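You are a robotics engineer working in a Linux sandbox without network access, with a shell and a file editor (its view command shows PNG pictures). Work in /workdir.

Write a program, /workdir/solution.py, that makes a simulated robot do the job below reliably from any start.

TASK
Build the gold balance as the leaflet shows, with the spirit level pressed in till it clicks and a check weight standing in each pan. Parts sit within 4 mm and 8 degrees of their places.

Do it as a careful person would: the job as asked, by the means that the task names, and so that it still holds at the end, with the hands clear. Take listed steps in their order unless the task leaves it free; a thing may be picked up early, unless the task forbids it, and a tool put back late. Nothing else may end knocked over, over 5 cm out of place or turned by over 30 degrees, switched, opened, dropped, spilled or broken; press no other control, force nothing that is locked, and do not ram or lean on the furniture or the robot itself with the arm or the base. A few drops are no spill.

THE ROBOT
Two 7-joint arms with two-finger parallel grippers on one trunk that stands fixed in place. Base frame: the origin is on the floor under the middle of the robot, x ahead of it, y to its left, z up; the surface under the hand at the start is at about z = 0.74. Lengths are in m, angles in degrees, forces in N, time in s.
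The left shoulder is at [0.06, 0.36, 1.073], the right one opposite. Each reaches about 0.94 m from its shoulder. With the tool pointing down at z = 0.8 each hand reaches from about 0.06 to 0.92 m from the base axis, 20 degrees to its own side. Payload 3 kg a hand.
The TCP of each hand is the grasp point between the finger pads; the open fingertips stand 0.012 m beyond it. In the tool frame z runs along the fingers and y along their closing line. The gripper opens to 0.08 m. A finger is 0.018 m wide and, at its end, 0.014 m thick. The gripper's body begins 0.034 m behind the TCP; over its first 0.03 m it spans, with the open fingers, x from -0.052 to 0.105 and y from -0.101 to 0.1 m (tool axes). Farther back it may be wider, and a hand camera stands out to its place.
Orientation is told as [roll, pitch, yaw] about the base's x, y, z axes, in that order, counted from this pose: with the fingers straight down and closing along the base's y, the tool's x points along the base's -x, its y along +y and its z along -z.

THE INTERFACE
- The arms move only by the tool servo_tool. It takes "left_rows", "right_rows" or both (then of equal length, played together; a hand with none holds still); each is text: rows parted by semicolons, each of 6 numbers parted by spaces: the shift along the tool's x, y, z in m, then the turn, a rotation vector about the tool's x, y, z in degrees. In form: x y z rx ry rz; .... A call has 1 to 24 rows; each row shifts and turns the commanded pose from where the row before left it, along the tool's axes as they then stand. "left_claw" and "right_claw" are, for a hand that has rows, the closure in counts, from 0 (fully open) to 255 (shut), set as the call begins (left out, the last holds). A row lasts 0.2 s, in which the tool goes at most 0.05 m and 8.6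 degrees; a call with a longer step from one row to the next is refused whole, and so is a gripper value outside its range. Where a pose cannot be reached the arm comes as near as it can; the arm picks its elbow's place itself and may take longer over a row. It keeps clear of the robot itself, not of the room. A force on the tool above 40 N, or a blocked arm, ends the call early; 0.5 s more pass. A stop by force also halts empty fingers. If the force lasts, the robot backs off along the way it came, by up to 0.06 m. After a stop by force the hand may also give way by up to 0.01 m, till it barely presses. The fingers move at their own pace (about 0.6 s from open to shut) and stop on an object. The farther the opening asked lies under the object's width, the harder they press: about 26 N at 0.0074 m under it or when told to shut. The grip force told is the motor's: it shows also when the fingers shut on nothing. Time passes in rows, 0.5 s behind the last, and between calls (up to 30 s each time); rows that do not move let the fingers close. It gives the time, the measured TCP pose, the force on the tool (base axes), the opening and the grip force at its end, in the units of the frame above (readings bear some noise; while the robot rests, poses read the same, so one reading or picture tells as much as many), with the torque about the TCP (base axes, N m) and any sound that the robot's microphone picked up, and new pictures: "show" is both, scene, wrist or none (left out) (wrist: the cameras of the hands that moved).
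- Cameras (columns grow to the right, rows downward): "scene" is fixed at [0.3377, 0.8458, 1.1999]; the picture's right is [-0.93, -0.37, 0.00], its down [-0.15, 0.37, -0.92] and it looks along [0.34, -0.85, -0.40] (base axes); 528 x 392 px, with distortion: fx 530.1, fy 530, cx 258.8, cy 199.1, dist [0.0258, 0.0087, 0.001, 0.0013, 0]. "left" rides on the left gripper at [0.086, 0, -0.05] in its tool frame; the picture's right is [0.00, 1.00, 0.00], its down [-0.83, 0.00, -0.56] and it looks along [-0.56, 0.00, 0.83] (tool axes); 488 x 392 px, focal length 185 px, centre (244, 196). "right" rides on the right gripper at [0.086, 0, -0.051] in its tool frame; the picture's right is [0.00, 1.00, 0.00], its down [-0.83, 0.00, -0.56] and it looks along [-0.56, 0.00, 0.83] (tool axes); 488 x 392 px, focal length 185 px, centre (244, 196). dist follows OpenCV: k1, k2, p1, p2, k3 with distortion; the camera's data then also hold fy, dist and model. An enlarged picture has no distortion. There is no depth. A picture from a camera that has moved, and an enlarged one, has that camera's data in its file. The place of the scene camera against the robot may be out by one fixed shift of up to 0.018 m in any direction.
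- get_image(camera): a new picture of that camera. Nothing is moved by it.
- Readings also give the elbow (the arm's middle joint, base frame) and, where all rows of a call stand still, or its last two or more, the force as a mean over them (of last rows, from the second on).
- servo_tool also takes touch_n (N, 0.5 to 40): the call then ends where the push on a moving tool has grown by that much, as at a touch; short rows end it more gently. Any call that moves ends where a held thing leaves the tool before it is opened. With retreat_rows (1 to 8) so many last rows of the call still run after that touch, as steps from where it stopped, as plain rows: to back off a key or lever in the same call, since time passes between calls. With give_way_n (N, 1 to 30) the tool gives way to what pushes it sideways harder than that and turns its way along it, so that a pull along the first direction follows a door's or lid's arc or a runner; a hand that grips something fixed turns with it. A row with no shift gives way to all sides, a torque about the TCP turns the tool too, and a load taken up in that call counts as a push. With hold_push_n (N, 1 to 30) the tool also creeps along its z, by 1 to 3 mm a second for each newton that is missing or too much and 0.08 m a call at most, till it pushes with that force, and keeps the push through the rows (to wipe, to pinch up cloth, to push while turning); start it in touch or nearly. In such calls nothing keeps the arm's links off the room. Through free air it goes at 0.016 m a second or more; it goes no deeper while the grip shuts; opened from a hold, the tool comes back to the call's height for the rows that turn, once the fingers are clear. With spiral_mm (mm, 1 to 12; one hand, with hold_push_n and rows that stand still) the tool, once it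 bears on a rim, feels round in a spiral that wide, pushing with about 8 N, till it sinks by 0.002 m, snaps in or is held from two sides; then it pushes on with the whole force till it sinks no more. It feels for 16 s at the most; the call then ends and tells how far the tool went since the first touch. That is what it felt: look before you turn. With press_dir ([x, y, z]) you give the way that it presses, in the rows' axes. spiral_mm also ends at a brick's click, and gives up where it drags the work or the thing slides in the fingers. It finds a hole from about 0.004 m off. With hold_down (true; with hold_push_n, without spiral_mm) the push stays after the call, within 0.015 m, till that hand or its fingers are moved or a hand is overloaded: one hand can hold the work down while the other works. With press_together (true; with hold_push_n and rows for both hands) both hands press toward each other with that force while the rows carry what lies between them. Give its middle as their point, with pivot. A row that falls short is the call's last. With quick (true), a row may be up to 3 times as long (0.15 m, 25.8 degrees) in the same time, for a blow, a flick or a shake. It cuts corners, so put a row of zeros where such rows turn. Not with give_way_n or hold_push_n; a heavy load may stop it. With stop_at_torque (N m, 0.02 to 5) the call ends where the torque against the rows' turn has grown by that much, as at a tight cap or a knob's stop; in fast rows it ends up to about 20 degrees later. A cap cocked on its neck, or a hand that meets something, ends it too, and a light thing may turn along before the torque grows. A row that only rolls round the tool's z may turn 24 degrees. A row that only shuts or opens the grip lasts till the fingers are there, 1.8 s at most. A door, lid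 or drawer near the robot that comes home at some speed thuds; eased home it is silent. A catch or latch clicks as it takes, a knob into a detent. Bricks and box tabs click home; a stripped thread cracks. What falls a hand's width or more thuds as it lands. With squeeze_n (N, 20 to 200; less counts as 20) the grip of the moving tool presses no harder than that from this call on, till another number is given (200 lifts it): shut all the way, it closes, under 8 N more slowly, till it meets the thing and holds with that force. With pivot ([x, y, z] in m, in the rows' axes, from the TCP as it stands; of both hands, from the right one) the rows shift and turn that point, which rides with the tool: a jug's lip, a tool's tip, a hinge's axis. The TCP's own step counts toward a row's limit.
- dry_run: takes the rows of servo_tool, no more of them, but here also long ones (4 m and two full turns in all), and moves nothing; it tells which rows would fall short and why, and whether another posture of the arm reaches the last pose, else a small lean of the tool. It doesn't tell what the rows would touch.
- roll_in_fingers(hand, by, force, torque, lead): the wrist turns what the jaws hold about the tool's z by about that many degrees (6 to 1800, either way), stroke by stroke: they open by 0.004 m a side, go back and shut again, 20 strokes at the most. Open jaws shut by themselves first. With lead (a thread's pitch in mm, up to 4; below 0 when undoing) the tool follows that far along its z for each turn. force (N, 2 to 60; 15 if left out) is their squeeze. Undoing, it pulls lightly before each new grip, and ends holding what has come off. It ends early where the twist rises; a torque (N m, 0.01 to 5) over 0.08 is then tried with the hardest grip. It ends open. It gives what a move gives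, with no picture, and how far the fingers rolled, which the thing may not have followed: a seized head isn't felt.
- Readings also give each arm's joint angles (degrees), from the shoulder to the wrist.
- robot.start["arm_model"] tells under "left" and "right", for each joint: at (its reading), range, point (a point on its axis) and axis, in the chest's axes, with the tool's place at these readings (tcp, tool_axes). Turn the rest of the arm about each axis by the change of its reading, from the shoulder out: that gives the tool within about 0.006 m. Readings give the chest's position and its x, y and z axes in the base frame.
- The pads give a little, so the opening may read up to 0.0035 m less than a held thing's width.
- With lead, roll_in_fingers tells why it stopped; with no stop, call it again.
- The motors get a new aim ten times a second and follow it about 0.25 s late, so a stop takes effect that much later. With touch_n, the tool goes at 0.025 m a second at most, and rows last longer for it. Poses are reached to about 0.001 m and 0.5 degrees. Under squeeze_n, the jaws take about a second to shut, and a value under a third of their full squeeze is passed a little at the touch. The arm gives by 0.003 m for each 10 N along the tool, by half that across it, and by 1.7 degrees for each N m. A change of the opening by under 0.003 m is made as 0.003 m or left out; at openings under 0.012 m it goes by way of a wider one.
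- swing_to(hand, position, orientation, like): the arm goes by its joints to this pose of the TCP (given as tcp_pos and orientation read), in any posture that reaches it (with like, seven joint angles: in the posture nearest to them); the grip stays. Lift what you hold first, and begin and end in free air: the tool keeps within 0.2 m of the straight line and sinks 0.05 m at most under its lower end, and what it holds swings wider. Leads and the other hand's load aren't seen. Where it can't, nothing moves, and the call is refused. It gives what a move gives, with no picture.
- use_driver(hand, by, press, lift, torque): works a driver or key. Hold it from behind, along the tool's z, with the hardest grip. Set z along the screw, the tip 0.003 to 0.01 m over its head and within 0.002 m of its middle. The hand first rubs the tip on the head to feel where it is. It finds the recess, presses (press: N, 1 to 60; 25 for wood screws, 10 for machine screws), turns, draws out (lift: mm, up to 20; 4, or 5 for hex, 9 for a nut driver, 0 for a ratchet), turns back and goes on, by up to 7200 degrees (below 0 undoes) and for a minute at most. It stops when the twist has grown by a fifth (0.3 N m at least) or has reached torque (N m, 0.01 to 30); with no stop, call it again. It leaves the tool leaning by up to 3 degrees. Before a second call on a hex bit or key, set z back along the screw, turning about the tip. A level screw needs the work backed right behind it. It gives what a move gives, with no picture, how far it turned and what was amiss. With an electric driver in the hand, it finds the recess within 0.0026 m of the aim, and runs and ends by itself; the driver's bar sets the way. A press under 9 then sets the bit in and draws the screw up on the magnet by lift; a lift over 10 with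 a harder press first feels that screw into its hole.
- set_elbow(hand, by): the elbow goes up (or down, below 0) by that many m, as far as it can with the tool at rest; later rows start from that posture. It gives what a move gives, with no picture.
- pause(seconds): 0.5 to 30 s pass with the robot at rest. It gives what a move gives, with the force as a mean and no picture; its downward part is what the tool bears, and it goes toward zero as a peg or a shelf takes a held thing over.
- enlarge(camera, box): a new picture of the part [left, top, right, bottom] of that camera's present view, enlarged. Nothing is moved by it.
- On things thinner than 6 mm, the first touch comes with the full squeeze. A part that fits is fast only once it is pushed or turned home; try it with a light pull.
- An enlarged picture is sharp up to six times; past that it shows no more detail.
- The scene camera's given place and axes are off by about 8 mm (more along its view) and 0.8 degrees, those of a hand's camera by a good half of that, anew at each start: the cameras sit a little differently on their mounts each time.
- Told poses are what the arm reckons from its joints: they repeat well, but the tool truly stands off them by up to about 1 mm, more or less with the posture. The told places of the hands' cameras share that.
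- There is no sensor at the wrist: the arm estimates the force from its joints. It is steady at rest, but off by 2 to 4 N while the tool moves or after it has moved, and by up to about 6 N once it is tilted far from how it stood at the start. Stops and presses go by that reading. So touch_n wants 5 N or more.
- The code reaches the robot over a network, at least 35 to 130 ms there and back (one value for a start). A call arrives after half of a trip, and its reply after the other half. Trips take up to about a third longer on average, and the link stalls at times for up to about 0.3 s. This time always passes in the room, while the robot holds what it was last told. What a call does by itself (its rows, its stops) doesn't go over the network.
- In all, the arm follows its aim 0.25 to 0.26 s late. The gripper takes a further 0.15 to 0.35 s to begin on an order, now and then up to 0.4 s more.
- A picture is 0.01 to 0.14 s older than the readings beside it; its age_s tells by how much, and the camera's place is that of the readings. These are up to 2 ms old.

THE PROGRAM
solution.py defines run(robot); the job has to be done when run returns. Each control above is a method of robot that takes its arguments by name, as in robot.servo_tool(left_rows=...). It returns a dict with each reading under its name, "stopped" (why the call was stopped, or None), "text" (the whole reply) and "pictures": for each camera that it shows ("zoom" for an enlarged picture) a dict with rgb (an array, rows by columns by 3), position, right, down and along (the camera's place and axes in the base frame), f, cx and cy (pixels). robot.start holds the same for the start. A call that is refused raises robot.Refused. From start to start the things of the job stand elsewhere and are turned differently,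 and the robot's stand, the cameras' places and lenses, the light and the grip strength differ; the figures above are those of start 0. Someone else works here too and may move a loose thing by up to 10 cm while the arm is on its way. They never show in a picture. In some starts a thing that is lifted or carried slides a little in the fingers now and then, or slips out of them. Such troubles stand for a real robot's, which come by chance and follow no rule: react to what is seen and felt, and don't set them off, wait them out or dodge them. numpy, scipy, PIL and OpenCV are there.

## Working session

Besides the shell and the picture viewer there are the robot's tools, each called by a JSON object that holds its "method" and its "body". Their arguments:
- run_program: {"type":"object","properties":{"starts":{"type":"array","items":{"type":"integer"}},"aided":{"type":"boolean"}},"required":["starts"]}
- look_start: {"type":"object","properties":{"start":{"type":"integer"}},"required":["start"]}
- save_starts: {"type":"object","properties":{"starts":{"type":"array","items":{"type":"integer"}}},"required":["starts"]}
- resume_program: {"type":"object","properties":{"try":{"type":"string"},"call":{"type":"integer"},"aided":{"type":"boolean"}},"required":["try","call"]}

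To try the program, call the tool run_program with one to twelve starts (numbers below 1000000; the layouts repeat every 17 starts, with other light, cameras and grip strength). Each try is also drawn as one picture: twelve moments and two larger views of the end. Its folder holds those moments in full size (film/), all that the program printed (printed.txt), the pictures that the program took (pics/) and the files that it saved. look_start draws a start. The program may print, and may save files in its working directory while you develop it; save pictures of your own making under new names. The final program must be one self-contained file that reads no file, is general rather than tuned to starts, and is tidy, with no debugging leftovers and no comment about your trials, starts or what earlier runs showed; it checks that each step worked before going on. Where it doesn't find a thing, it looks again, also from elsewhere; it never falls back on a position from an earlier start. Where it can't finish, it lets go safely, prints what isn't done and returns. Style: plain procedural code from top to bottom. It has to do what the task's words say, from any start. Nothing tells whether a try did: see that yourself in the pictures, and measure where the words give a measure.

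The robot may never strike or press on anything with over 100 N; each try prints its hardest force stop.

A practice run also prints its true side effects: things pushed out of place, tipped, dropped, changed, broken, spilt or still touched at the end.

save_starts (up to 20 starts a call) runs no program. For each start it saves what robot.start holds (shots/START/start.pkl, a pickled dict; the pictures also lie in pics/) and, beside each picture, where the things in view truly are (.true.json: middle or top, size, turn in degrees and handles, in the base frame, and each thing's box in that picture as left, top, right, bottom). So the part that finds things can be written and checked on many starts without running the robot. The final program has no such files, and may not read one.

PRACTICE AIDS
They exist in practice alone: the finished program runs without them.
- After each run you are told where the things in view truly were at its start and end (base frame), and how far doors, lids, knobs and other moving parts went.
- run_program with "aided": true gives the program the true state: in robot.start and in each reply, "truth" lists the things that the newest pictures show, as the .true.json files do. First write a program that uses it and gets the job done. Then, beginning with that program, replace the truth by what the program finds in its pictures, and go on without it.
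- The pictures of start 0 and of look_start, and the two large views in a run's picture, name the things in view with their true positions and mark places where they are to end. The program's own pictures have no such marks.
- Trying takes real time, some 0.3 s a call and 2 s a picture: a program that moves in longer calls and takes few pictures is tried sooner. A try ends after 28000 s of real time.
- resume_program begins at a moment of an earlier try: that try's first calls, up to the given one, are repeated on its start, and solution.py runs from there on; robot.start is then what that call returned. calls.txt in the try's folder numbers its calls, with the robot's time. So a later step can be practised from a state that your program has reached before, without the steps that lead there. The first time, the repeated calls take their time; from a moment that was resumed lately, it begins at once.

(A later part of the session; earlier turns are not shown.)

```bash
cd /workdir; cat src/00_head.py src/10_geometry.py src/20_shapes.py src/25_kit.py
```

```text
"""Builds the gold balance: finds the parts with the hand cameras and sets them in, step by step."""
import collections
import functools
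import itertools

import cv2
import numpy as np
from numpy.linalg import inv, norm
from scipy import ndimage
from scipy.optimize import least_squares, linear_sum_assignment
from scipy.spatial.transform import Rotation

MM = 0.001
UP = np.array([0.0, 0.0, 1.0])
HANDS = ('left', 'right')
SIDE = dict(left=1, right=-1)
SHOULDER = {hand: np.array([0.06, 0.36 * SIDE[hand], 1.073]) for hand in HANDS}
UPPER_ARM, FOREARM, WRIST_OFFSET, FLANGE_LENGTH = 0.3265, 0.3925, 0.088, 0.207
FOREARM_KINK = np.radians(12.1)
TABLE_ABOUT = 0.74
WORK_AREA = (-0.28, 0.25, -0.54, 0.53)  # where parts are searched for, from the marble's middle: x from, to, y from, to
MAP_CORNER, MAP_SIZE = np.array([0.1, -0.8]), (1200, 1600)  # height maps, in cells of 1 mm
BLURS = (2.5, 1.2)  # pixels, for a coarse and a fine search

READINGS = {}  # the robot's newest readings
HEARD = []  # the sounds that the robot has picked up
AIM = {}  # the pose that each hand was last sent to
LENS = {}  # each hand camera's told mount on the tool, focal length and centre
MOUNT_FIX = {hand: np.eye(4) for hand in HANDS}  # each camera's true pose against the told one
ARM_FIX = {hand: np.zeros(3) for hand in HANDS}  # the shift that makes both arms agree on where the base is
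FIXTURES = {}  # the poses of the base, the board and the leaflet
LOOSE = []  # the parts that are not yet set in, each a dict with its kind and pose
SEATED = {}  # the parts that are, by the name of their seat
MISSED = []  # tool poses at which taking or leaving a part failed
SURVEY_NUMBERS = itertools.count()
UNSEEN = []  # the kinds that were still missing when the table was last searched


# ---------------------------------------------------------------- poses and pictures

def pose(position=(0, 0, 0), rotation=None):
    matrix = np.eye(4)
    matrix[:3, 3] = position
    if rotation is not None:
        matrix[:3, :3] = rotation
    return matrix


def turn(axis, degrees):
    """A pose that only turns, about 'x', 'y', 'z' or a direction."""
    axis = np.eye(3)['xyz'.index(axis)] if isinstance(axis, str) else unit(axis)
    return pose(rotation=cv2.Rodrigues(axis * np.radians(degrees))[0])


def nudge(six):
    """A pose from a shift and a rotation vector."""
    return pose(six[:3], cv2.Rodrigues(np.array(six[3:6], float))[0])


def shifted(matrix, by):
    return pose(by) @ matrix


def raised(matrices, heights):
    lifted = matrices.copy()
    lifted[..., 2, 3] += heights
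    return lifted


def apply(matrix, points):
    return points @ matrix[:3, :3].T + matrix[:3, 3]


def apply_each(matrices, points):
    return points @ matrices[:, :3, :3].transpose(0, 2, 1) + matrices[:, None, :3, 3]


def unit(vectors):
    vectors = np.asarray(vectors, float)
    return vectors / (norm(vectors, axis=-1, keepdims=True) + 1e-12)


def ramp(values, none, full):
    return np.clip((values - none) / (full - none), 0, 1)


def degrees_between(a, b):
    return np.degrees(np.arccos(np.clip(unit(a) @ unit(b), -1, 1)))


def rotation_vector(matrix):
    return Rotation.from_matrix(matrix[:3, :3]).as_rotvec()


def six_of(matrix):
    """A pose as a shift and a rotation vector."""
    return np.r_[matrix[:3, 3], rotation_vector(matrix)]


def turned_onto(matrix, column, direction):
    """The pose turned the shortest way, about its own origin, till that axis has the direction."""
    axis = np.cross(matrix[:3, column], direction)
    if norm(axis) < 1e-9:
        axis = matrix[:3, (column + 1) % 3]
    spin = turn(axis, degrees_between(matrix[:3, column], direction))
    return pose(matrix[:3, 3], spin[:3, :3] @ matrix[:3, :3])


def camera_of(view):
    return shifted(view['told'] @ MOUNT_FIX[view['hand']], ARM_FIX[view['hand']])


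def project(view, points, camera=None):
    """Pixels of points; those behind the camera land far outside the picture."""
    camera = camera_of(view) if camera is None else camera
    local = (points - camera[:3, 3]) @ camera[:3, :3]
    return local[..., :2] / np.maximum(local[..., 2:], 1e-4) * view['f'] + view['centre']


def on_level(view, pixels, height, camera=None):
    """Where the rays through pixels meet a level plane."""
    camera = camera_of(view) if camera is None else camera
    rays = np.c_[(pixels - view['centre']) / view['f'], np.ones(len(pixels))] @ camera[:3, :3].T
    return camera[:3, 3] + rays * ((height - camera[2, 3]) / rays[:, 2:])


def in_picture(view, pixels, margin=2):
    height, width = view['rgb'].shape[:2]
    u, v = pixels[..., 0], pixels[..., 1]
    return (u >= margin) & (u <= width - 1 - margin) & (v >= margin) & (v <= height - 1 - margin)


def sample(image, pixels):
    """The image's values at a 2-D array of pixels."""
    return cv2.remap(image, pixels.astype(np.float32), None, cv2.INTER_LINEAR, borderMode=cv2.BORDER_REPLICATE)


def make_view(hand, picture):
    axes = np.c_[picture['right'], picture['down'], picture['along']]
    return dict(hand=hand, rgb=picture['rgb'], f=picture['f'],
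                centre=np.array([picture['cx'], picture['cy']]) - 0.5,
                told=pose(picture['position'], Rotation.from_matrix(axes).as_matrix()))


def shrunk(view, times):
    rgb = cv2.resize(view['rgb'], None, fx=1 / times, fy=1 / times, interpolation=cv2.INTER_AREA)
    return dict(view, rgb=rgb, f=view['f'] / times, centre=(view['centre'] + 0.5) / times - 0.5)


# ---------------------------------------------------------------- shapes, as convex solids and edges

def box(x0, x1, y0, y1, z0, z1):
    return dict(low=np.array([x0, y0, z0]) * MM, high=np.array([x1, y1, z1]) * MM, frame=np.eye(4))


def tipped(solid, frame):
    return dict(solid, frame=frame)


def lathe(*profile, at=(0, 0)):
    """A round solid from its (radius, height) corners, foot first."""
    return dict(profile=np.array(profile) * MM, at=np.array([*at, 0]) * MM)


def ring(radius, height, at=(0, 0), sunk=0):
    """A circle that shows on a top face, or that far down in a mouth."""
    angles = np.linspace(0, 2 * np.pi, 25)
    x, y = at[0] + radius * np.cos(angles), at[1] + radius * np.sin(angles)
    return dict(line=np.c_[x, y, 0 * x + height - sunk] * MM, sunk=sunk * MM)


def oblong(x0, x1, y0, y1, height, sunk=0):
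    line = [[x, y, height - sunk] for x, y in [(x0, y0), (x1, y0), (x1, y1), (x0, y1), (x0, y0)]]
    return dict(line=np.array(line) * MM, sunk=sunk * MM)


def spread(start, end, spacing):
    count = max(1, int(round(norm(end - start) / spacing)))
    return start + np.outer((np.arange(count) + 0.5) / count, end - start)


def box_parts(solid, spacing):
    """A box's planes, corners, and edge points with their tangents and the normals of both faces."""
    low, high, frame = solid['low'], solid['high'], solid['frame']
    axes = frame[:3, :3].T
    planes = np.r_[np.c_[axes, high + axes @ frame[:3, 3]], np.c_[-axes, -low - axes @ frame[:3, 3]]]
    edges = []
    for along, side_a, side_b in itertools.product(range(3), (-1, 1), (-1, 1)):
        a, b = (along + 1) % 3, (along + 2) % 3
        start = low.copy()
        start[a], start[b] = (high if side_a > 0 else low)[a], (high if side_b > 0 else low)[b]
        for point in spread(start, start + np.eye(3)[along] * (high - low), spacing):
            edges.append([apply(frame, point), axes[along], side_a * axes[a], side_b * axes[b]])
    return np.tile(planes, (3, 1)), apply(frame, np.array(list(itertools.product(*zip(low, high))))), edges


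def lathe_parts(solid, spacing):
    """A round solid's cones (planes and corners), the points of its rims, and points along its wall."""
    profile, at = solid['profile'], solid['at']
    angles = np.arange(16) * np.pi / 8
    outward = np.c_[np.cos(angles), np.sin(angles), 0 * angles]
    cones, rims, walls = [], [], []
    for (r0, z0), (r1, z1) in zip(profile, profile[1:]):
        if z1 > z0:
            slope = (r1 - r0) / (z1 - z0)
            sides = np.c_[outward - slope * UP, outward @ at + 0.98 * r0 - slope * z0] / np.hypot(1, slope)
            corners = np.r_[outward * r0 + z0 * UP, outward * r1 + z1 * UP] + at
            cones.append((np.r_[sides, [[0, 0, 1, z1], [0, 0, -1, -z0]]], corners))
            walls += [[*at[:2], z, r, slope] for r, z in spread(np.array([r0, z0]), np.array([r1, z1]), spacing)]
    steps = unit(np.diff(np.r_[[[0, profile[0, 1]]], profile, [[0, profile[-1, 1]]]], axis=0))
    for (r, z), before, after in zip(profile, steps, steps[1:]):
        if before[0] * after[1] - before[1] * after[0] > 0.05:
            out_r, out_z = unit([before[1] + after[1], -before[0] - after[0]])
            for angle in np.linspace(0, 2 * np.pi, max(8, int(2 * np.pi * r / spacing)), endpoint=False):
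                radial = np.array([np.cos(angle), np.sin(angle), 0])
                rims.append([at + r * radial + z * UP, np.cross(UP, radial), out_r * radial + out_z * UP])
    return cones, rims, walls


def grid(low, high, spacing):
    """Points that fill a box, with its corners."""
    counts = np.ceil((np.array(high) - low) / spacing - 1e-6).astype(int) + 1
    return np.array(list(itertools.product(*map(np.linspace, low, high, counts))))


def skin_of(solid, spacing):
    """Points all over a solid's surface."""
    if 'profile' not in solid:
        points = grid(solid['low'], solid['high'], spacing)
        return apply(solid['frame'], points[((points == solid['low']) | (points == solid['high'])).any(1)])
    profile, points = np.r_[[[0, solid['profile'][0, 1]]], solid['profile']], []
    for start, end in zip(profile, profile[1:]):
        for r, z in np.linspace(end, start, int(norm(end - start) / spacing) + 1, endpoint=False):
            angles = np.linspace(0, 2 * np.pi, max(8, int(2 * np.pi * r / spacing)), endpoint=False)
            points.append(np.c_[r * np.cos(angles), r * np.sin(angles), 0 * angles + z] + solid['at'])
    return np.vstack(points)


def gap_to(planes, points):
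    """About how far points are outside the nearest solid; below zero inside."""
    return (np.tensordot(points, planes[..., :3], (-1, -1)) - planes[..., 3]).max(-1).min(-1)


def ray_spans(planes, origins, directions):
    """For each ray and solid, where the ray enters and leaves; it misses where it would leave first."""
    room = planes[..., 3] - np.tensordot(origins, planes[..., :3], (-1, -1))
    rate = np.tensordot(directions, planes[..., :3], (-1, -1)) + 1e-12
    cuts = room / rate
    return np.where(rate < 0, cuts, -np.inf).max(-1), np.where(rate > 0, cuts, np.inf).min(-1)


def make_shape(solids, marks=(), spacing=1.5, skin=8):
    spacing *= MM
    pieces, edges, creases, walls = [], [], [], []
    for solid in solids:
        if 'profile' in solid:
            cones, rims, wall = lathe_parts(solid, spacing)
            pieces, edges, walls = pieces + cones, edges + rims, walls + wall
        else:
            planes, corners, crease = box_parts(solid, spacing)
            pieces, creases = pieces + [(planes, corners)], creases + crease
    planes = np.array([piece[0] for piece in pieces])
    for point, tangent, a, b in creases:
        if gap_to(planes, point + 0.1 * MM * np.array([a - b, b - a])).min() > 0:
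            edges.append([point, tangent, unit(a + b)])
    edges = [[point, tangent, point + 0.2 * MM * out] for point, tangent, out in edges]
    plain = len(edges)
    for mark in marks:
        for start, end in zip(mark['line'], mark['line'][1:]):
            lift = (mark['sunk'] + 0.2 * MM) * UP
            edges += [[point, unit(end - start), point + lift] for point in spread(start, end, spacing)]
    corners = [piece[1] for piece in pieces]
    low, high = np.vstack(corners).min(0), np.vstack(corners).max(0)
    cloud = np.random.default_rng(0).uniform(low, high, (4000, 3))
    inside = cloud[gap_to(planes, cloud) < -0.5 * MM]
    return dict(planes=planes, corners=corners, edges=np.array(edges), plain=plain,
                walls=np.array(walls).reshape(-1, 5), inside=inside[:12], bulk=inside.mean(0),
                skin=np.vstack([skin_of(solid, skin * MM) for solid in solids]),
                middle=(low + high) / 2, size=high - low, round=all('profile' in solid for solid in solids),
                fine_skin=np.vstack([skin_of(solid, 2 * spacing) for solid in solids]).astype(np.float32))


def outline(shape, eye):
    """The shape's edges as seen from a point: points, tangents, and whether each bounds it or is a mark."""
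    edges = [shape['edges']]
    axis, radius, slope = shape['walls'][:, :3], shape['walls'][:, 3], shape['walls'][:, 4]
    to_eye = eye - axis
    cosine = (radius + slope * to_eye[:, 2]) / (np.hypot(to_eye[:, 0], to_eye[:, 1]) + 1e-9)
    for side in (-1, 1):
        angle = np.arctan2(to_eye[:, 1], to_eye[:, 0]) + side * np.arccos(np.clip(cosine, -1, 1))
        radial = np.c_[np.cos(angle), np.sin(angle), 0 * angle]
        points = axis + radius[:, None] * radial
        wall = np.stack([points, unit(slope[:, None] * radial + UP), points + 0.2 * MM * radial], 1)
        edges.append(wall[abs(cosine) < 0.97])
    points, tangents, probes = np.concatenate(edges).transpose(1, 0, 2)
    sight = unit(eye - probes)
    enters, leaves = ray_spans(shape['planes'], probes, sight)
    hits = enters < leaves
    marked = (np.arange(len(points)) >= shape['plain']) & (np.arange(len(points)) < len(shape['edges']))
    shown = ~(hits & (leaves > 0)).any(1) & (abs((tangents * sight).sum(1)) < 0.96)
    shown &= ~marked | (sight[:, 2] > np.where(probes[:, 2] - points[:, 2] > 0.3 * MM, 0.7, 0.25))
    return points[shown], tangents[shown], (marked | ~hits.any(1))[shown]


def hidden_by(things, points, eye):
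    """Which points lie behind any of the things, a list of (kind, pose)."""
    hidden = np.zeros(len(points), bool)
    centre = points.mean(0)
    reach = norm(points - centre, axis=1).max()
    for kind, where in things:
        shape = SHAPES[kind]
        middle = apply(where, shape['middle'])
        share = np.clip((middle - eye) @ (centre - eye) / norm(centre - eye) ** 2, 0, 1)
        if norm(eye + share * (centre - eye) - middle) < norm(shape['size']) / 2 + reach:
            local = apply(inv(where), points)
            enters, leaves = ray_spans(shape['planes'], local, unit(apply(inv(where), eye) - local))
            hidden |= ((enters < leaves - 0.1 * MM) & (leaves > 1.5 * MM)).any(1)
    return hidden


# ---------------------------------------------------------------- the kit, in mm
# A part's frame lies in the middle of its foot. The frames of the base and of the job board lie in the middle of the
# marble's top, with x to the back.

BOARD_TOP = -24
TABLE_TOP = -33

SHAPES = dict(
    base=make_shape([box(-49.9, 49.9, -130, 130, BOARD_TOP, -0.6)],
                    [ring(9.35, 0, (0, 92), 1.5), ring(9.35, 0, (0, -92), 1.5), ring(8.3, 0, (-33, 0), 1.5),
                     oblong(-12.3, 12.3, -9.35, 9.35, 0, 1.5), oblong(-42, -28, 25, 95, 0.1)], spacing=2.5),
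    label=make_shape([box(-42, -28, 25, 95, -4, 0.1)]),
    board=make_shape([box(-200, 90, -370, 370, TABLE_TOP, BOARD_TOP),
                      box(-58, -51, -78, 78, BOARD_TOP, -18), box(51, 58, -78, 78, BOARD_TOP, -18),
                      box(-30, 30, 131, 138, BOARD_TOP, -18), box(-30, 30, -138, -131, BOARD_TOP, -18),
                      box(-131, -99, 56, 64, BOARD_TOP, -16), box(-131, -99, -64, -56, BOARD_TOP, -16),
                      box(0, 30, 240, 340, BOARD_TOP, -11), box(-6, 36, 172, 208, BOARD_TOP, -11),
                      box(12, 38, -260, -170, BOARD_TOP, 13),
                      box(-85, -65, 174, 206, BOARD_TOP, -8), box(-87, -63, 248, 272, BOARD_TOP, -13)],
                     [ring(4.1, 13, (25, -191), 0.8), ring(4.1, 13, (25, -239), 0.8)], spacing=4),
    leaflet=make_shape([box(0, 300, -210, 210, -2, 0)],
                       [oblong(19, 73, -196, -57, 0), ring(15, 0, (46, -78)), ring(15, 0, (46, -175)),
                        oblong(8, 96, -51, 101, 0)], spacing=6),
    level=make_shape([lathe((7, 0), (8, 1), (8, 13.6), (7, 14.6))], [ring(3, 14.6)], 1),
    collar=make_shape([lathe((7, 0), (7.5, 0.5), (7.5, 9.5), (7, 10))], [ring(2.8, 10, sunk=1)], 1),
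    post=make_shape([lathe((8, 0), (9, 1), (9, 40), (8.9, 40), (9, 41), (9, 66.4), (8.4, 67))], [ring(4, 67, sunk=4)]),
    carrier=make_shape([lathe((1.3, 0), (3.5, 6), (3.5, 34), (8.5, 34), (9, 34.5), (9, 43.2), (8.2, 44), (4.5, 44),
                              (4.5, 49), (3.5, 50))], spacing=1),
    weight=make_shape([lathe((8.4, 0), (9, 0.6), (9, 22), (5.5, 24.5), (5.5, 26), (8, 28), (8, 29.5), (6.5, 31))],
                      spacing=1),
    pan=make_shape([lathe((10, 0), (10, 7), (24, 9), (29, 14), (29, 23))], [ring(27.8, 23)], 2),
    pointer=make_shape([lathe((1.5, 0), (2.3, 1), (2.3, 8), (6, 8), (6, 16.5), (4.5, 18), (1.9, 18), (0.6, 50))],
                       spacing=1),
    plate=make_shape([box(-1.4, 1.4, -7, 7, 0, 44), box(-1.4, 1.4, -23, 23, 44, 72)]),
    pillar=make_shape([box(-12, 12, -9, 9, 0, 66), box(-12, -6.3, -9, 9, 66, 76), box(6.3, 12, -9, 9, 66, 76),
                       box(-12, -6.3, -9, -2.75, 76, 84.2), box(-12, -6.3, 2.75, 9, 76, 84.2),
                       box(6.3, 12, -9, -2.75, 76, 84.2), box(6.3, 12, 2.75, 9, 76, 84.2),
                       box(12, 23.8, -10.3, 10.3, 56, 76)], [oblong(15.9, 19.9, -7.3, 7.3, 76, 2)]),
    beam=make_shape([box(-5.5, 5.5, -82, 82, 0, 14), box(-9.7, 9.7, 82, 102, 0, 14), box(-9.7, 9.7, -102, -82, 0, 14),
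                     box(-12.6, -5.5, -2.3, 2.3, 7.6, 12), box(5.5, 12.6, -2.3, 2.3, 7.6, 12),
                     lathe((2.5, 14), (2.5, 21), (1.5, 22), at=(0, 46)),
                     lathe((2.5, 14), (2.5, 21), (1.5, 22), at=(0, -46))],
                    [ring(5.6, 14, (0, 92)), ring(5.6, 14, (0, -92)), ring(3.7, 14)], 2),
    hand=make_shape([box(-20, 20, -103, 103, -105, -34), box(-53, -20, -18, 18, -82, -44), box(20, 95, -13, 13, -80, -60),
                     tipped(box(-13, 13, -13, 13, -26, 0), pose((86 * MM, 0, -50 * MM)) @ turn('y', -34)),
                     lathe((55, -260), (55, -105))], spacing=20, skin=12),
    finger=make_shape([box(-9, 9, 0, 14, -8, 12), box(-10.5, 10.5, 10, 26, -34, -24),
                       tipped(box(-10, 10, 0, 7, -27, 0), pose((0, 7 * MM, -6 * MM)) @ turn('x', 33))], skin=4.7),
)
MATERIAL = dict(leaflet='grey', level='brass', collar='brass', post='brass', carrier='steel', weight='steel',
                pan='brass', pointer='red', plate='brass', pillar='brass', beam='black')
LEAST_MERIT = dict(brass=0.42, red=0.42, steel=0.36, black=0.36)  # mirrors and dark things have faint outlines
LOOK_ALIKES = [('pan',), ('beam',), ('pointer',), ('pillar', 'post'), ('plate',), ('level', 'collar'),
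               ('weight', 'carrier')]

# Spots that tell a part's ends and its look-alikes apart: their colour, their places, and the way they face.
SIGNS = dict(level=[('lime', [(5, 0, 14.6), (-5, 0, 14.6), (0, 5, 14.6), (0, -5, 14.6)], UP)],
             collar=[('dark', [(0, 0, 9)], UP), ('dark', [(0, 0, 1)], -UP)],
             post=[('dark', [(0, 0, 63)], UP)],
             plate=[('grey', [(-1.4, 15, 52), (-1.4, -15, 52), (-1.4, 15, 66), (-1.4, -15, 66)], (-1, 0, 0)),
                    ('brass', [(1.4, 15, 52), (1.4, -15, 52), (1.4, 15, 66), (1.4, -15, 66)], (1, 0, 0))])

# The ways in which a part can rest on a level surface.
DOWN = turn('y', 180)
UPRIGHT, LYING = np.eye(4), turn('y', 90)
RESTS = dict(leaflet=[turn('y', -62)], level=[UPRIGHT, LYING], collar=[UPRIGHT, LYING], post=[UPRIGHT, LYING],
             weight=[UPRIGHT, LYING], carrier=[UPRIGHT, turn('y', 80), turn('y', 65), turn('y', 100)],
             pan=[UPRIGHT, turn('y', 25), DOWN], pointer=[LYING, turn('y', 97)], plate=[LYING, turn('y', -90)],
             beam=[UPRIGHT, turn('y', 70), turn('y', -70), turn('y', 138), turn('y', -138)],
             pillar=[UPRIGHT, turn('x', 90), turn('x', -90), turn('y', -90), turn('y', 78)])

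# Where a part stands in the board's wooden holders, and how deep.
HOLDERS = dict(pillar=([(15, 190, -21)], 10), post=([(14.7, 263, -21), (14.7, 317, -21)], 10),
               carrier=([(25, -191, -21), (25, -239, -21)], 34),
               plate=([(-75, 190, -22)], 14), pointer=([(-75, 260, -21)], 8))
PERCHES = [(-115, 60, -16), (-115, -60, -16)]  # the tops of the beam's two rests, over which a flat part stands out

# The ways to hold a part, best first: the axis along which the fingers close, the part's width there, and two
# corners of the area between the fingers.
GRIPS = dict(level=[('y', 16, (0, 0, 1), (0, 0, 13.6)), ('z', 14.6, (-5, -5, 7.3), (5, 5, 7.3))],
             collar=[('y', 15, (0, 0, 0.5), (0, 0, 9.5)), ('z', 10, (-5, -5, 5), (5, 5, 5))],
             post=[('y', 18, (0, 0, 25), (0, 0, 66)), ('y', 18, (0, 0, 2), (0, 0, 30))],
             carrier=[('y', 18, (0, 0, 34.5), (0, 0, 43.2)), ('y', 7, (0, 0, 10), (0, 0, 30)),
                      ('z', 10, (-6.4, -3, 39), (-5, 3, 39))],
             weight=[('y', 18, (0, 0, 1), (0, 0, 22)), ('z', 31, (-4, -4, 15.5), (4, 4, 15.5))],
             pan=[('y', 58, (0, 0, 14), (0, 0, 23))],
             pointer=[('y', 12, (0, 0, 8), (0, 0, 16.5)), ('y', 3.4, (0, 0, 19), (0, 0, 30))],
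             plate=[('x', 2.8, (0, -8, 48), (0, 8, 72)), ('y', 46, (-0.7, 0, 44), (0.7, 0, 72))],
             pillar=[('y', 18, (-8, 0, 35), (8, 0, 74)), ('x', 24, (0, -8, 25), (0, 8, 50)),
                     ('x', 35.8, (5.9, -8, 57), (5.9, 8, 75))],
             beam=[('x', 11, (0, 18, 0), (0, 72, 14)), ('x', 11, (0, -72, 0), (0, -18, 14))])

# From how many degrees of tilt a part safely rights itself when it is let go.
SELF_RIGHTING = dict(level=30, collar=36, weight=16)
OVERTURNED = dict(pan=75, beam=35)  # from which tilt on a part has to be tipped back before all else; 100 for the rest

# The leaflet's steps in their order: the part, what it sits on, its place there, and how deep it goes in.
SEATS = {
    'spirit level': ('level', 'base', (-33, 0, -4.5), 4.5),
    'pillar': ('pillar', 'base', (0, 0, -14), 14),
    'left post': ('post', 'base', (0, 92, -14), 14),
    'right post': ('post', 'base', (0, -92, -14), 14),
    'index plate': ('plate', 'pillar', (17.9, 0, 61.5), 14.5),
    'beam': ('beam', 'pillar', (0, 0, 68.4), 18),
    'left collar': ('collar', 'beam', (0, 46, 14), 8),
    'right collar': ('collar', 'beam', (0, -46, 14), 8),
    'pointer': ('pointer', 'beam', (0, 0, 6), 8),
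    'left carrier': ('carrier', 'beam', (0, 92, -20), 34),
    'right carrier': ('carrier', 'beam', (0, -92, -20), 34),
    'left pan': ('pan', 'left carrier', (0, 0, 44), 6),
    'right pan': ('pan', 'right carrier', (0, 0, 44), 6),
    'left weight': ('weight', 'left pan', (0, 0, 10.3), 13),
    'right weight': ('weight', 'right pan', (0, 0, 10.3), 13),
}
```

```bash
cd /workdir; cat src/50_move.py; cat dev/hooks.py; cat dev/t23.py; cat dev/build.py
```

```text
# ---------------------------------------------------------------- where a hand can be

def things(*but):
    """All that stands on the table, as (kind, pose), but for some parts."""
    parts = [part for part in LOOSE + list(SEATED.values()) if not any(part is other for other in but)]
    return list(FIXTURES.items()) + [(part['kind'], part['pose']) for part in parts]


def seat_pose(name):
    """Where a step's part belongs, going by where the part under it is or will be."""
    parent, place = SEATS[name][1:3]
    under = FIXTURES['base'] if parent == 'base' else SEATED[parent]['pose'] if parent in SEATED else seat_pose(parent)
    return pose(apply(under, np.array(place) * MM), FIXTURES['base'][:3, :3])


def skyline(load=None):
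    """The heights to keep above on the way: any part that is still loose might stand anywhere."""
    kinds = [SEATS[name][0] for name in SEATS if name not in SEATED]
    tallest = max((SHAPES[kind]['size'][2] for kind in kinds), default=0)
    return np.maximum(widened(height_map(things(load)), 14), table_height() + tallest + 7 * MM)


def tool_pose(hand):
    angles = Rotation.from_euler('xyz', READINGS[hand + '_orientation'], degrees=True)
    return pose(READINGS[hand + '_tcp_pos'] + ARM_FIX[hand], angles.as_matrix()) @ DOWN


def bearing(hand, positions):
    """The direction in which positions lie from the shoulder, in degrees."""
    ahead, left, _ = np.moveaxis(positions - SHOULDER[hand], -1, 0)
    return np.degrees(np.arctan2(left, ahead))


def attitudes(hand, tools):
    """How tools lean from straight down (rotation vectors) and are twisted from the arm's bearing, in degrees."""
    pointing = tools[:, :3, 2]
    leans = unit(np.cross(-UP, pointing)) * np.degrees(np.arccos(np.clip(-pointing[:, 2:], -1, 1)))
    closing = Rotation.from_rotvec(-leans, degrees=True).apply(tools[:, :3, 1])
    twists = np.degrees(np.arctan2(-closing[:, 0], closing[:, 1])) - bearing(hand, tools[:, :3, 3])
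    return leans, (twists + 135) % 360 - 135


def stances(hand, positions, leans, twists):
    """Tool poses from their positions and attitudes."""
    yaws = Rotation.from_rotvec(np.outer(twists + bearing(hand, positions), UP), degrees=True)
    tools = np.tile(np.eye(4), (len(positions), 1, 1))
    tools[:, :3, :3] = (Rotation.from_rotvec(leans, degrees=True) * yaws).as_matrix() @ DOWN[:3, :3]
    tools[:, :3, 3] = positions
    return tools


def wrist_states(hand, tools):
    """For an arm with its elbow up: its reach to spare, and how far its wrist is bent down and twisted, in degrees."""
    pointing = tools[:, :3, 2]
    forearm = flange = tools[:, :3, 3] - FLANGE_LENGTH * pointing - SHOULDER[hand]
    for _ in range(3):
        radial = unit(forearm - (forearm * pointing).sum(1, keepdims=True) * pointing)
        wrist = flange - WRIST_OFFSET * radial
        reach, ahead = norm(wrist, axis=1, keepdims=True), unit(wrist * [1, 1, 0])
        sag = np.arccos(np.clip((reach ** 2 + FOREARM ** 2 - UPPER_ARM ** 2) / (2 * FOREARM * reach), -1, 1))
        slope = np.arcsin(wrist[:, 2:] / reach) - sag - FOREARM_KINK
        forearm = ahead * np.cos(slope) + UP * np.sin(slope)
    along = (flange * pointing).sum(1)
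    spare = UPPER_ARM + FOREARM - np.hypot(along, norm(flange - along[:, None] * pointing, axis=1) - WRIST_OFFSET)
    bend = np.degrees(np.arctan2(-pointing[:, 2], (pointing * ahead).sum(1)) + slope[:, 0])
    x, y, _ = np.einsum('ni,nij->jn', radial, tools[:, :3, :3])
    return spare, bend, np.degrees(np.arctan2(-y, -x))


def strain(hand, tools, most_lean=55):
    """What it costs the arm to take the poses: infinite beyond its reach or its wrist's range, or near the wall."""
    leans, twists = attitudes(hand, tools)
    spare, bend, wrist_twists = wrist_states(hand, tools)
    off_middle = abs(twists + (wrist_twists - twists + 180) % 360 - 180 - 45)
    aside = abs(tools[:, 1, 3] - FLANGE_LENGTH * tools[:, 1, 2] - FIXTURES['base'][1, 3])
    cost = (norm(leans, axis=1) / 30) ** 2 + 0.3 * abs(twists) / 90 + 2 * ramp(spare, 0.05, 0.004) ** 2
    cost += 4 * ramp(off_middle, 120, 175) + 1.5 * ramp(bend, 20, 0)
    possible = (spare > 0.004) & (abs(twists - 45) < 155) & (norm(leans, axis=1) < most_lean) & (aside < 0.49)
    return np.where(possible, cost, np.inf)


def widened(heights, mm):
    return cv2.dilate(heights, cv2.getStructuringElement(cv2.MORPH_ELLIPSE, (2 * mm + 1, 2 * mm + 1)))


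def finger_poses(opening):
    return [side @ pose((0, opening / 2, 0)) for side in (UPRIGHT, turn('z', 180))]


def finger_skin(opening):
    return np.vstack([apply(finger, SHAPES['finger']['skin']) for finger in finger_poses(opening)])


# ---------------------------------------------------------------- moving

def between(hand, start, end, step=0.04, degrees=7.5):
    """Poses on the straight way to the end, twisting the way that the wrist's range allows."""
    positions = np.array([start[:3, 3], end[:3, 3]])
    leans, twists = attitudes(hand, np.array([start, end]))
    ends = np.c_[positions, leans, twists + bearing(hand, positions)]
    change = ends[1] - ends[0]
    count = int(max(norm(change[:3]) / step, (norm(change[3:6]) + abs(change[6])) / degrees)) + 1
    values = np.linspace(ends[0], ends[1], count + 1)[1:]
    return list(stances(hand, values[:, :3], values[:, 3:6], values[:, 6] - bearing(hand, values[:, :3])))


def rows_along(poses):
    steps = [inv(start) @ end for start, end in zip(poses, poses[1:])]
    rows = [[*step[:3, 3], *np.degrees(rotation_vector(step))] for step in steps]
    return ';'.join(' '.join(f'{value:.6f}' for value in row) for row in rows)


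def call(robot, control, **arguments):
    """Works a control and keeps its readings; a refusal counts as a stop."""
    try:
        READINGS.update(control(**arguments))
        HEARD.extend(line for line in READINGS['text'].splitlines() if line.startswith('heard'))
    except robot.Refused as refusal:
        READINGS.update(stopped=str(refusal), text=str(refusal))


def raise_elbow(robot, hand):
    """Brings the elbow back up if it has swung out to the side."""
    if abs(READINGS[hand + '_joint angles'][2]) > 28:
        call(robot, robot.set_elbow, hand=hand, by=0.3)
        dev_note('ELBOW', hand, READINGS[hand + '_joint angles'])  #dev


def move(robot, routes, settle=0, opening=None, **options):
    """Takes each hand along its route, a list of poses, then rests for some rows. Gives why it stopped, or None."""
    paths = {hand: [AIM[hand]] for hand in routes}
    for hand, route in routes.items():
        for goal in route:
            paths[hand] += between(hand, paths[hand][-1], goal)
        if opening is not None:
            options[hand + '_claw'] = int(np.clip(round(255 * (1 - opening / 0.08)), 0, 255))
    length = max(map(len, paths.values())) + settle
    for first in range(0, length - 1, 24):
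        rows = {hand + '_rows': rows_along((path + path[-1:] * length)[:length][first:first + 25])
                for hand, path in paths.items()}
        call(robot, robot.servo_tool, **rows, **options)
        dev_call(rows, options)  #dev
        if READINGS['stopped']:
            break
    for hand, path in paths.items():
        miss = six_of(inv(path[-1]) @ tool_pose(hand))
        astray = READINGS['stopped'] or 'hold_push_n' in options or norm(miss[:3]) > 4 * MM or norm(miss[3:]) > 0.03
        AIM[hand] = path[-1] @ nudge(miss * (1 if astray else 0.25 if settle else 0))
    return READINGS['stopped']


def riders(opening, load=None, hold=None):
    """Points all over a hand and the part that it holds, in the tool's frame."""
    points = np.r_[SHAPES['hand']['skin'], finger_skin(opening)]
    return points if load is None else np.r_[points, apply(hold, SHAPES[load['kind']]['skin'])]


def route_to(hand, start, goal, points, heights):
    """A way up, across and down, no higher than the points that ride with the tool need to clear the heights."""
    tools = np.array([start] + between(hand, start, goal, 0.01, 4))
    height = (tools[:, 2, 3] + sunk_by(tools, points, heights)).max() + 16 * MM
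    return [raised(tool, max(0, height - tool[2, 3])) for tool in (start, goal)] + [goal]


def park(robot, hand):
    """Takes a hand up and back to its own side, unless it is there."""
    goal = pose((0.43, 0.03 + 0.4 * SIDE[hand], table_height() + 0.36)) @ DOWN
    if abs(AIM[hand] - goal).max() > 0.03:
        raise_elbow(robot, hand)
        move(robot, {hand: [raised(AIM[hand], max(0, table_height() + 0.27 - AIM[hand][2, 3])), goal]})


def make_way_for(robot, hand):
    park(robot, HANDS[1 - HANDS.index(hand)])
    raise_elbow(robot, hand)


def in_reach(robot, hand, route):
    """Whether the arm can go from where it is through these poses."""
    make_way_for(robot, hand)
    path = [AIM[hand]]
    for goal in route:
        path += between(hand, path[-1], goal, 0.3, 60)
    try:
        return 'fall short' not in robot.dry_run(**{hand + '_rows': rows_along(path[:25])})['text']
    except robot.Refused:
        return False


def travel(robot, hand, goal, load=None, hold=None, settle=3, opening=None):
    """Takes a hand to a pose, with the other hand out of the way. Gives whether it got there."""
    make_way_for(robot, hand)
    route = route_to(hand, AIM[hand], goal, riders(READINGS[hand + '_grip_width'], load, hold), skyline(load))
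    stopped = move(robot, {hand: route}, settle, opening)
    miss = six_of(inv(goal) @ tool_pose(hand))
    return not stopped and norm(miss[:3]) < 5 * MM and np.degrees(norm(miss[3:])) < 2.5


# ---------------------------------------------------------------- looking

def enlarged(robot, hand, centre, half):
    """A view of the part of the hand camera's picture about a pixel, half being half its width."""
    size = np.array(LENS[hand]['rgb'].shape[1::-1])
    half = np.clip(half, size[0] / 12 + 1, size[0] / 2) * size / size[0]
    centre = np.clip(centre, half, size - half)
    reply = robot.enlarge(camera=hand, box=[int(round(edge)) for edge in (*(centre - half), *(centre + half))])
    fingers = [('finger', tool_pose(hand) @ finger) for finger in finger_poses(READINGS[hand + '_grip_width'])]
    return dev_view(make_view(hand, reply['pictures']['zoom']) | {'own hand': fingers}, reply)  #dev
    return make_view(hand, reply['pictures']['zoom']) | {'own hand': fingers}


def view_of(robot, hand, point, span):
    """A view from where the hand is, that shows about that far to each side of a point."""
    camera = tool_pose(hand) @ LENS[hand]['mount'] @ MOUNT_FIX[hand]
    half = LENS[hand]['f'] * span / apply(inv(camera), point)[2]
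    return enlarged(robot, hand, project(LENS[hand], point, camera), half)


def viewpoint(hand, point, twist, heights, lean=0, roll=0):
    """A free pose with about that attitude from which the hand looks at a point, and its cost."""
    choices = np.array(list(itertools.product((0, 8, 16, 24, 32), (-40, -20, 0, 20, 40))))
    ahead = unit((point - SHOULDER[hand]) * [1, 1, 0])
    leans = (lean + choices[:, :1]) * np.cross(ahead, UP) + roll * ahead
    tools = stances(hand, np.tile(point, (len(choices), 1)), leans, twist + choices[:, 1]) @ pose((0, 0, -85 * MM))
    lifts = np.maximum(sunk_by(tools, riders(0.08), heights) + 16 * MM, 0)
    tools = raised(tools, lifts)
    costs = strain(hand, tools) + lifts / 0.04 + (choices[:, 1] / 25) ** 2
    return tools[costs.argmin()], costs.min()


def look_at(robot, kind, where, twists, hand=None):
    """Close views of a part from several sides, by the hand that has the best view unless one is named."""
    point, heights = apply(where, SHAPES[kind]['middle']), skyline()
    stands = {hand: [viewpoint(hand, point, twist, heights) for twist in twists] for hand in HANDS}
    hand = hand or min(HANDS, key=lambda hand: sum(min(cost, 99) for _, cost in stands[hand]) - SIDE[hand] * point[1])
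    if attitudes(hand, AIM[hand][None])[1][0] > np.mean(twists):
        stands[hand].reverse()
    views = []
    for tool, cost in stands[hand]:
        if np.isfinite(cost):
            travel(robot, hand, tool, opening=0.08)
            views.append(view_of(robot, hand, point, max(48 * MM, 0.55 * max(SHAPES[kind]['size']) + 20 * MM)))
    return views


def survey(robot, opening=0.08):
    """Wide views of the whole table, by both hands at once; each time from other places."""
    for hand in HANDS:
        park(robot, hand)
    number = next(SURVEY_NUMBERS)
    back, aside = 0.035 * abs(np.sin(2.4 * number)), 0.035 * np.sin(1.7 * number)
    depth, middle = FIXTURES['board'][:2, 3] if FIXTURES else (0.7, 0)
    views = []
    for row, (ahead, lean) in enumerate([(depth - 0.2, 0), (depth - 0.055, 0), (min(depth + 0.09, 0.79), 10)]):
        for step in range(4)[::-1 if row % 2 else 1]:
            offsets = np.clip(np.array([0.405, -0.06]) - 0.115 * step + aside, -0.405, 0.405)
            tools = [pose((ahead - back, middle + y, table_height() + 0.26)) @ turn('y', -lean) @ DOWN for y in offsets]
            move(robot, {hand: [tool] for hand, tool in zip(HANDS, tools)}, 3, opening)
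            views += [enlarged(robot, hand, LENS[hand]['centre'] * [1, 0.6], 122) for hand in HANDS]
        for hand in HANDS:
            raise_elbow(robot, hand)
    return views




# ================= development only
import pickle, time, traceback
DEV = dict(views=[], truth={}, t0=time.time(), log=[], start=None)
NAMES={'balance pillar':'pillar','gold balance beam':'beam','index plate':'plate','red pointer':'pointer','guide post':'post','trim collar':'collar','pan carrier':'carrier','brass pan':'pan','check weight':'weight','spirit level':'level','balance base':'base'}
def _f(v):
    if isinstance(v,np.ndarray) and v.shape==(4,4): return '<%s %s>'%(_f(v[:3,3]*1000),_f(np.degrees(rotation_vector(v))))
    if isinstance(v,(np.ndarray,list,tuple)): return '['+' '.join(_f(x) for x in v)+']'
    if isinstance(v,(float,np.floating)): return ('%.4f' if abs(v)<0.1 and False else '%.2f' if abs(v)<3 else '%.1f')%v
    return str(v)
def dev_note(*a):
    DEV['log'].append(' '.join(_f(x) for x in a))
def dev_view(view, reply):
    v={k:x for k,x in view.items()}; v['rgb']=cv2.imencode('.jpg',view['rgb'],[cv2.IMWRITE_JPEG_QUALITY,97,cv2.IMWRITE_JPEG_SAMPLING_FACTOR,cv2.IMWRITE_JPEG_SAMPLING_FACTOR_444])[1]
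    v['truth']=reply.get('truth'); v['tool']=tool_pose(view['hand']); v['things']=things(); v['width']=READINGS[view['hand']+'_grip_width']
    DEV['last']=reply.get('truth') or []
    view['n']=len(DEV['views']); DEV['views'].append(v); return view
def _true(kind,where):
    c=apply(where,SHAPES[kind]['middle']); T=[t for t in DEV.get('last',[]) if NAMES.get(t['name'])==kind]
    if not T: return ''
    t=min(T,key=lambda t:norm(c-t['centre'])); return 'err%s tilt %.0f/%s'%(_f((c-t['centre'])*1000),degrees_between(where[:3,2],UP),t['tilt'])
def dev_call(rows,options):
    for h in HANDS:
        if h+'_rows' in rows:
            j=READINGS[h+'_joint angles']; e=READINGS[h+'_elbow']
            if abs(j[2])>40 or abs(j[4])>100 or abs(j[6])>160 or abs(e[1])>0.5: dev_note('  posture',h,np.round(j).astype(int),'elbow',e)
    if READINGS['t']>3600 or time.time()-DEV['t0']>3600: raise TimeoutError('dev limit')
    if len(DEV['log'])!=DEV.get('written'): open('log.txt','w').write('\n'.join(DEV['log'])); DEV['written']=len(DEV['log'])
    r=READINGS; extra=[l for l in r['text'].split('\n') if l.split(':')[0] not in KEYS and 'mean force' not in l and 'joints allow' not in l and 'stops so far' not in l]
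    if r['stopped'] or extra:
        dev_note('  call',{k:v for k,v in options.items() if k!='press_dir'},'|',' / '.join(extra).replace('the force on the tool changed by as much as was asked','touch').split('; the commanded')[0].replace('stopped in row','row')[:260])
KEYS={'t','chest position','chest axes','stopped_'}|{h+'_'+k for h in HANDS for k in ['tcp_pos','orientation','ft_force','moment','grip_width','gripper_force','joint angles','elbow']}
def dev_found(found):
    dev_note('found@%d'%len(DEV['views']),' '.join('%s%.0f(%.0f,%.0f,t%.0f)'%(k[:3],s*100,*apply(p,SHAPES[k]['middle'])[:2]*1000,degrees_between(p[:3,2],UP)) for k,p,s in found))
def dev_located(guess,kind,where,merit,views):
    if not views: return dev_note('NO VIEWS',kind,where)
    DEV['views'][views[-1]['n']]['located']=(guess,kind,where,merit,[v['n'] for v in views])
    dev_note('located@%d'%views[0]['n'],views[0]['hand'],guess[0],kind,merit,apply(where,SHAPES[kind]['middle'])*1000,_true(kind,where))
def dev_hand(kind,tool,hold,fits):
    best=max(fits,key=lambda e:e[0])[1]
    DEV['views'][-1]['inhand']=(kind,tool,hold,best,fits[2][1])
    m=SHAPES[kind]['middle']
    def d(w): return _f(np.r_[(apply(inv(tool)@w,m)-apply(hold,m))*1000,np.degrees(rotation_vector(inv(tool)@w@inv(hold)))[1]])
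    dev_note('inhand@%d'%(len(DEV['views'])-1),[q for q,_ in fits],d(best),'prior',_true(kind,tool@hold),'fit',_true(kind,best))
def dev_plan(part,plan):
    if plan is None: return dev_note('NO PLAN',part['kind'],part['pose'])
    def a(t):
        l,w=attitudes(plan['hand'],t[None]); return 'lean%.0f tw%.0f'%(norm(l),w[0])
    dev_note('plan',plan['part']['kind'],plan['hand'],'final' if plan['onto'] else 'STOP '+_f((plan['goal'][:3,3]*1000).round().astype(int))+' t%.0f'%degrees_between(plan['goal'][:3,2],UP),plan['cost'],'w%.0f'%(plan['width']*1000),'grip',(plan['grip'][:3,3]*1000).round().astype(int),a(plan['pick']),'->',a(plan['goal']@plan['grip']),'short%.0f'%(plan['short']*1000) if plan['short'] else '')
_run=run
def run(robot):
    try: _run(robot)
    except Exception: dev_note(traceback.format_exc()); print(traceback.format_exc()[-300:])
    dev_note('END',READINGS['t'],'real',time.time()-DEV['t0'],'cpu',time.process_time())
    open('log.txt','w').write('\n'.join(DEV['log']))
    pickle.dump(dict(views=DEV['views'],fix=MOUNT_FIX,arm=ARM_FIX,fixtures=FIXTURES,seated=SEATED,loose=LOOSE,lens={h:{k:v for k,v in LENS[h].items() if k!='rgb'} for h in LENS}),open('dev.pkl','wb'))
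"""planner coverage on the simulated drops: t23.py PART OF [index...]"""
exec(open('/workdir/dev/state.py').read())
O=pickle.load(open('/workdir/dev/drops.pkl','rb'))
_ld=functools.lru_cache(1)(load_dev)
def load_dev(run):
    D=_ld(run); MOUNT_FIX.update(D['fix']); ARM_FIX.update(D['arm']); FIXTURES.clear(); FIXTURES.update(D['fixtures']); return D
make_way_for=lambda *a:None
_s=open('/workdir/dev/drops.py').read(); exec(_s[_s.index('import mujoco'):_s.index('rng=np')])
def setup(o):
    state(o['run'],o['n']); part=LOOSE[o['index']]; part['pose']=tidied(o['kind'],o['pose']); MISSED.clear(); return part
def chain(o):
    part=setup(o); steps=[]
    for i in range(6):
        plan=plan_for_step(R,[part],o['name'])
        if not plan: return False,steps
        steps.append('%s%s%.0f'%('' if plan['part'] is part else plan['part']['kind']+':','F' if plan['onto'] else 'C' if 'out' in plan else 'S',plan['cost']))
        if plan['onto']: return True,steps
        end=plan['goal']@inv(plan['tilt'])
        if 'out' in plan:
            steps[-1]+='(l%.0f t%.0f)'%(degrees_between(plan['pick'][:3,2],-UP),degrees_between(end[:3,2],UP)); end=simulate(plan['part'],raised(end,0.0005),np.zeros(3),np.zeros(3))
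        plan['part']['pose']=tidied(plan['part']['kind'],end)
    return False,steps
if __name__=='__main__' and len(sys.argv)>2:
  k,of=int(sys.argv[1]),int(sys.argv[2]); idx=list(map(int,sys.argv[3:])) or range(len(O))
  for i in list(idx)[k::of]:
    o=O[i]
    if o['pose'][2,3]<0.7: print(i,o['kind'],'OFF TABLE'); continue
    t0=time.time(); ok,steps=chain(o); rel=apply(inv(FIXTURES['base'])@o['pose'],SHAPES[o['kind']]['middle'])*1000
    print(i,'ok' if ok else 'FAIL',o['kind'],rel.round().astype(int),'base x %.2f'%FIXTURES['base'][0,3],'tilt %.0f'%degrees_between(o['pose'][:3,2],UP),steps,'%.0fs'%(time.time()-t0),flush=True)
import glob,sys,re
src=''.join(open(f).read() for f in sorted(glob.glob('/workdir/src/*.py')))
if 'final' in sys.argv:
    src=''.join(l for l in src.splitlines(True) if not l.rstrip().endswith('#dev')).rstrip()+'\n'
else:
    src=src+open('/workdir/dev/hooks.py').read()
open('/workdir/solution.py','w').write(src); compile(src,'solution.py','exec'); print(len(src.splitlines()),'lines')
```

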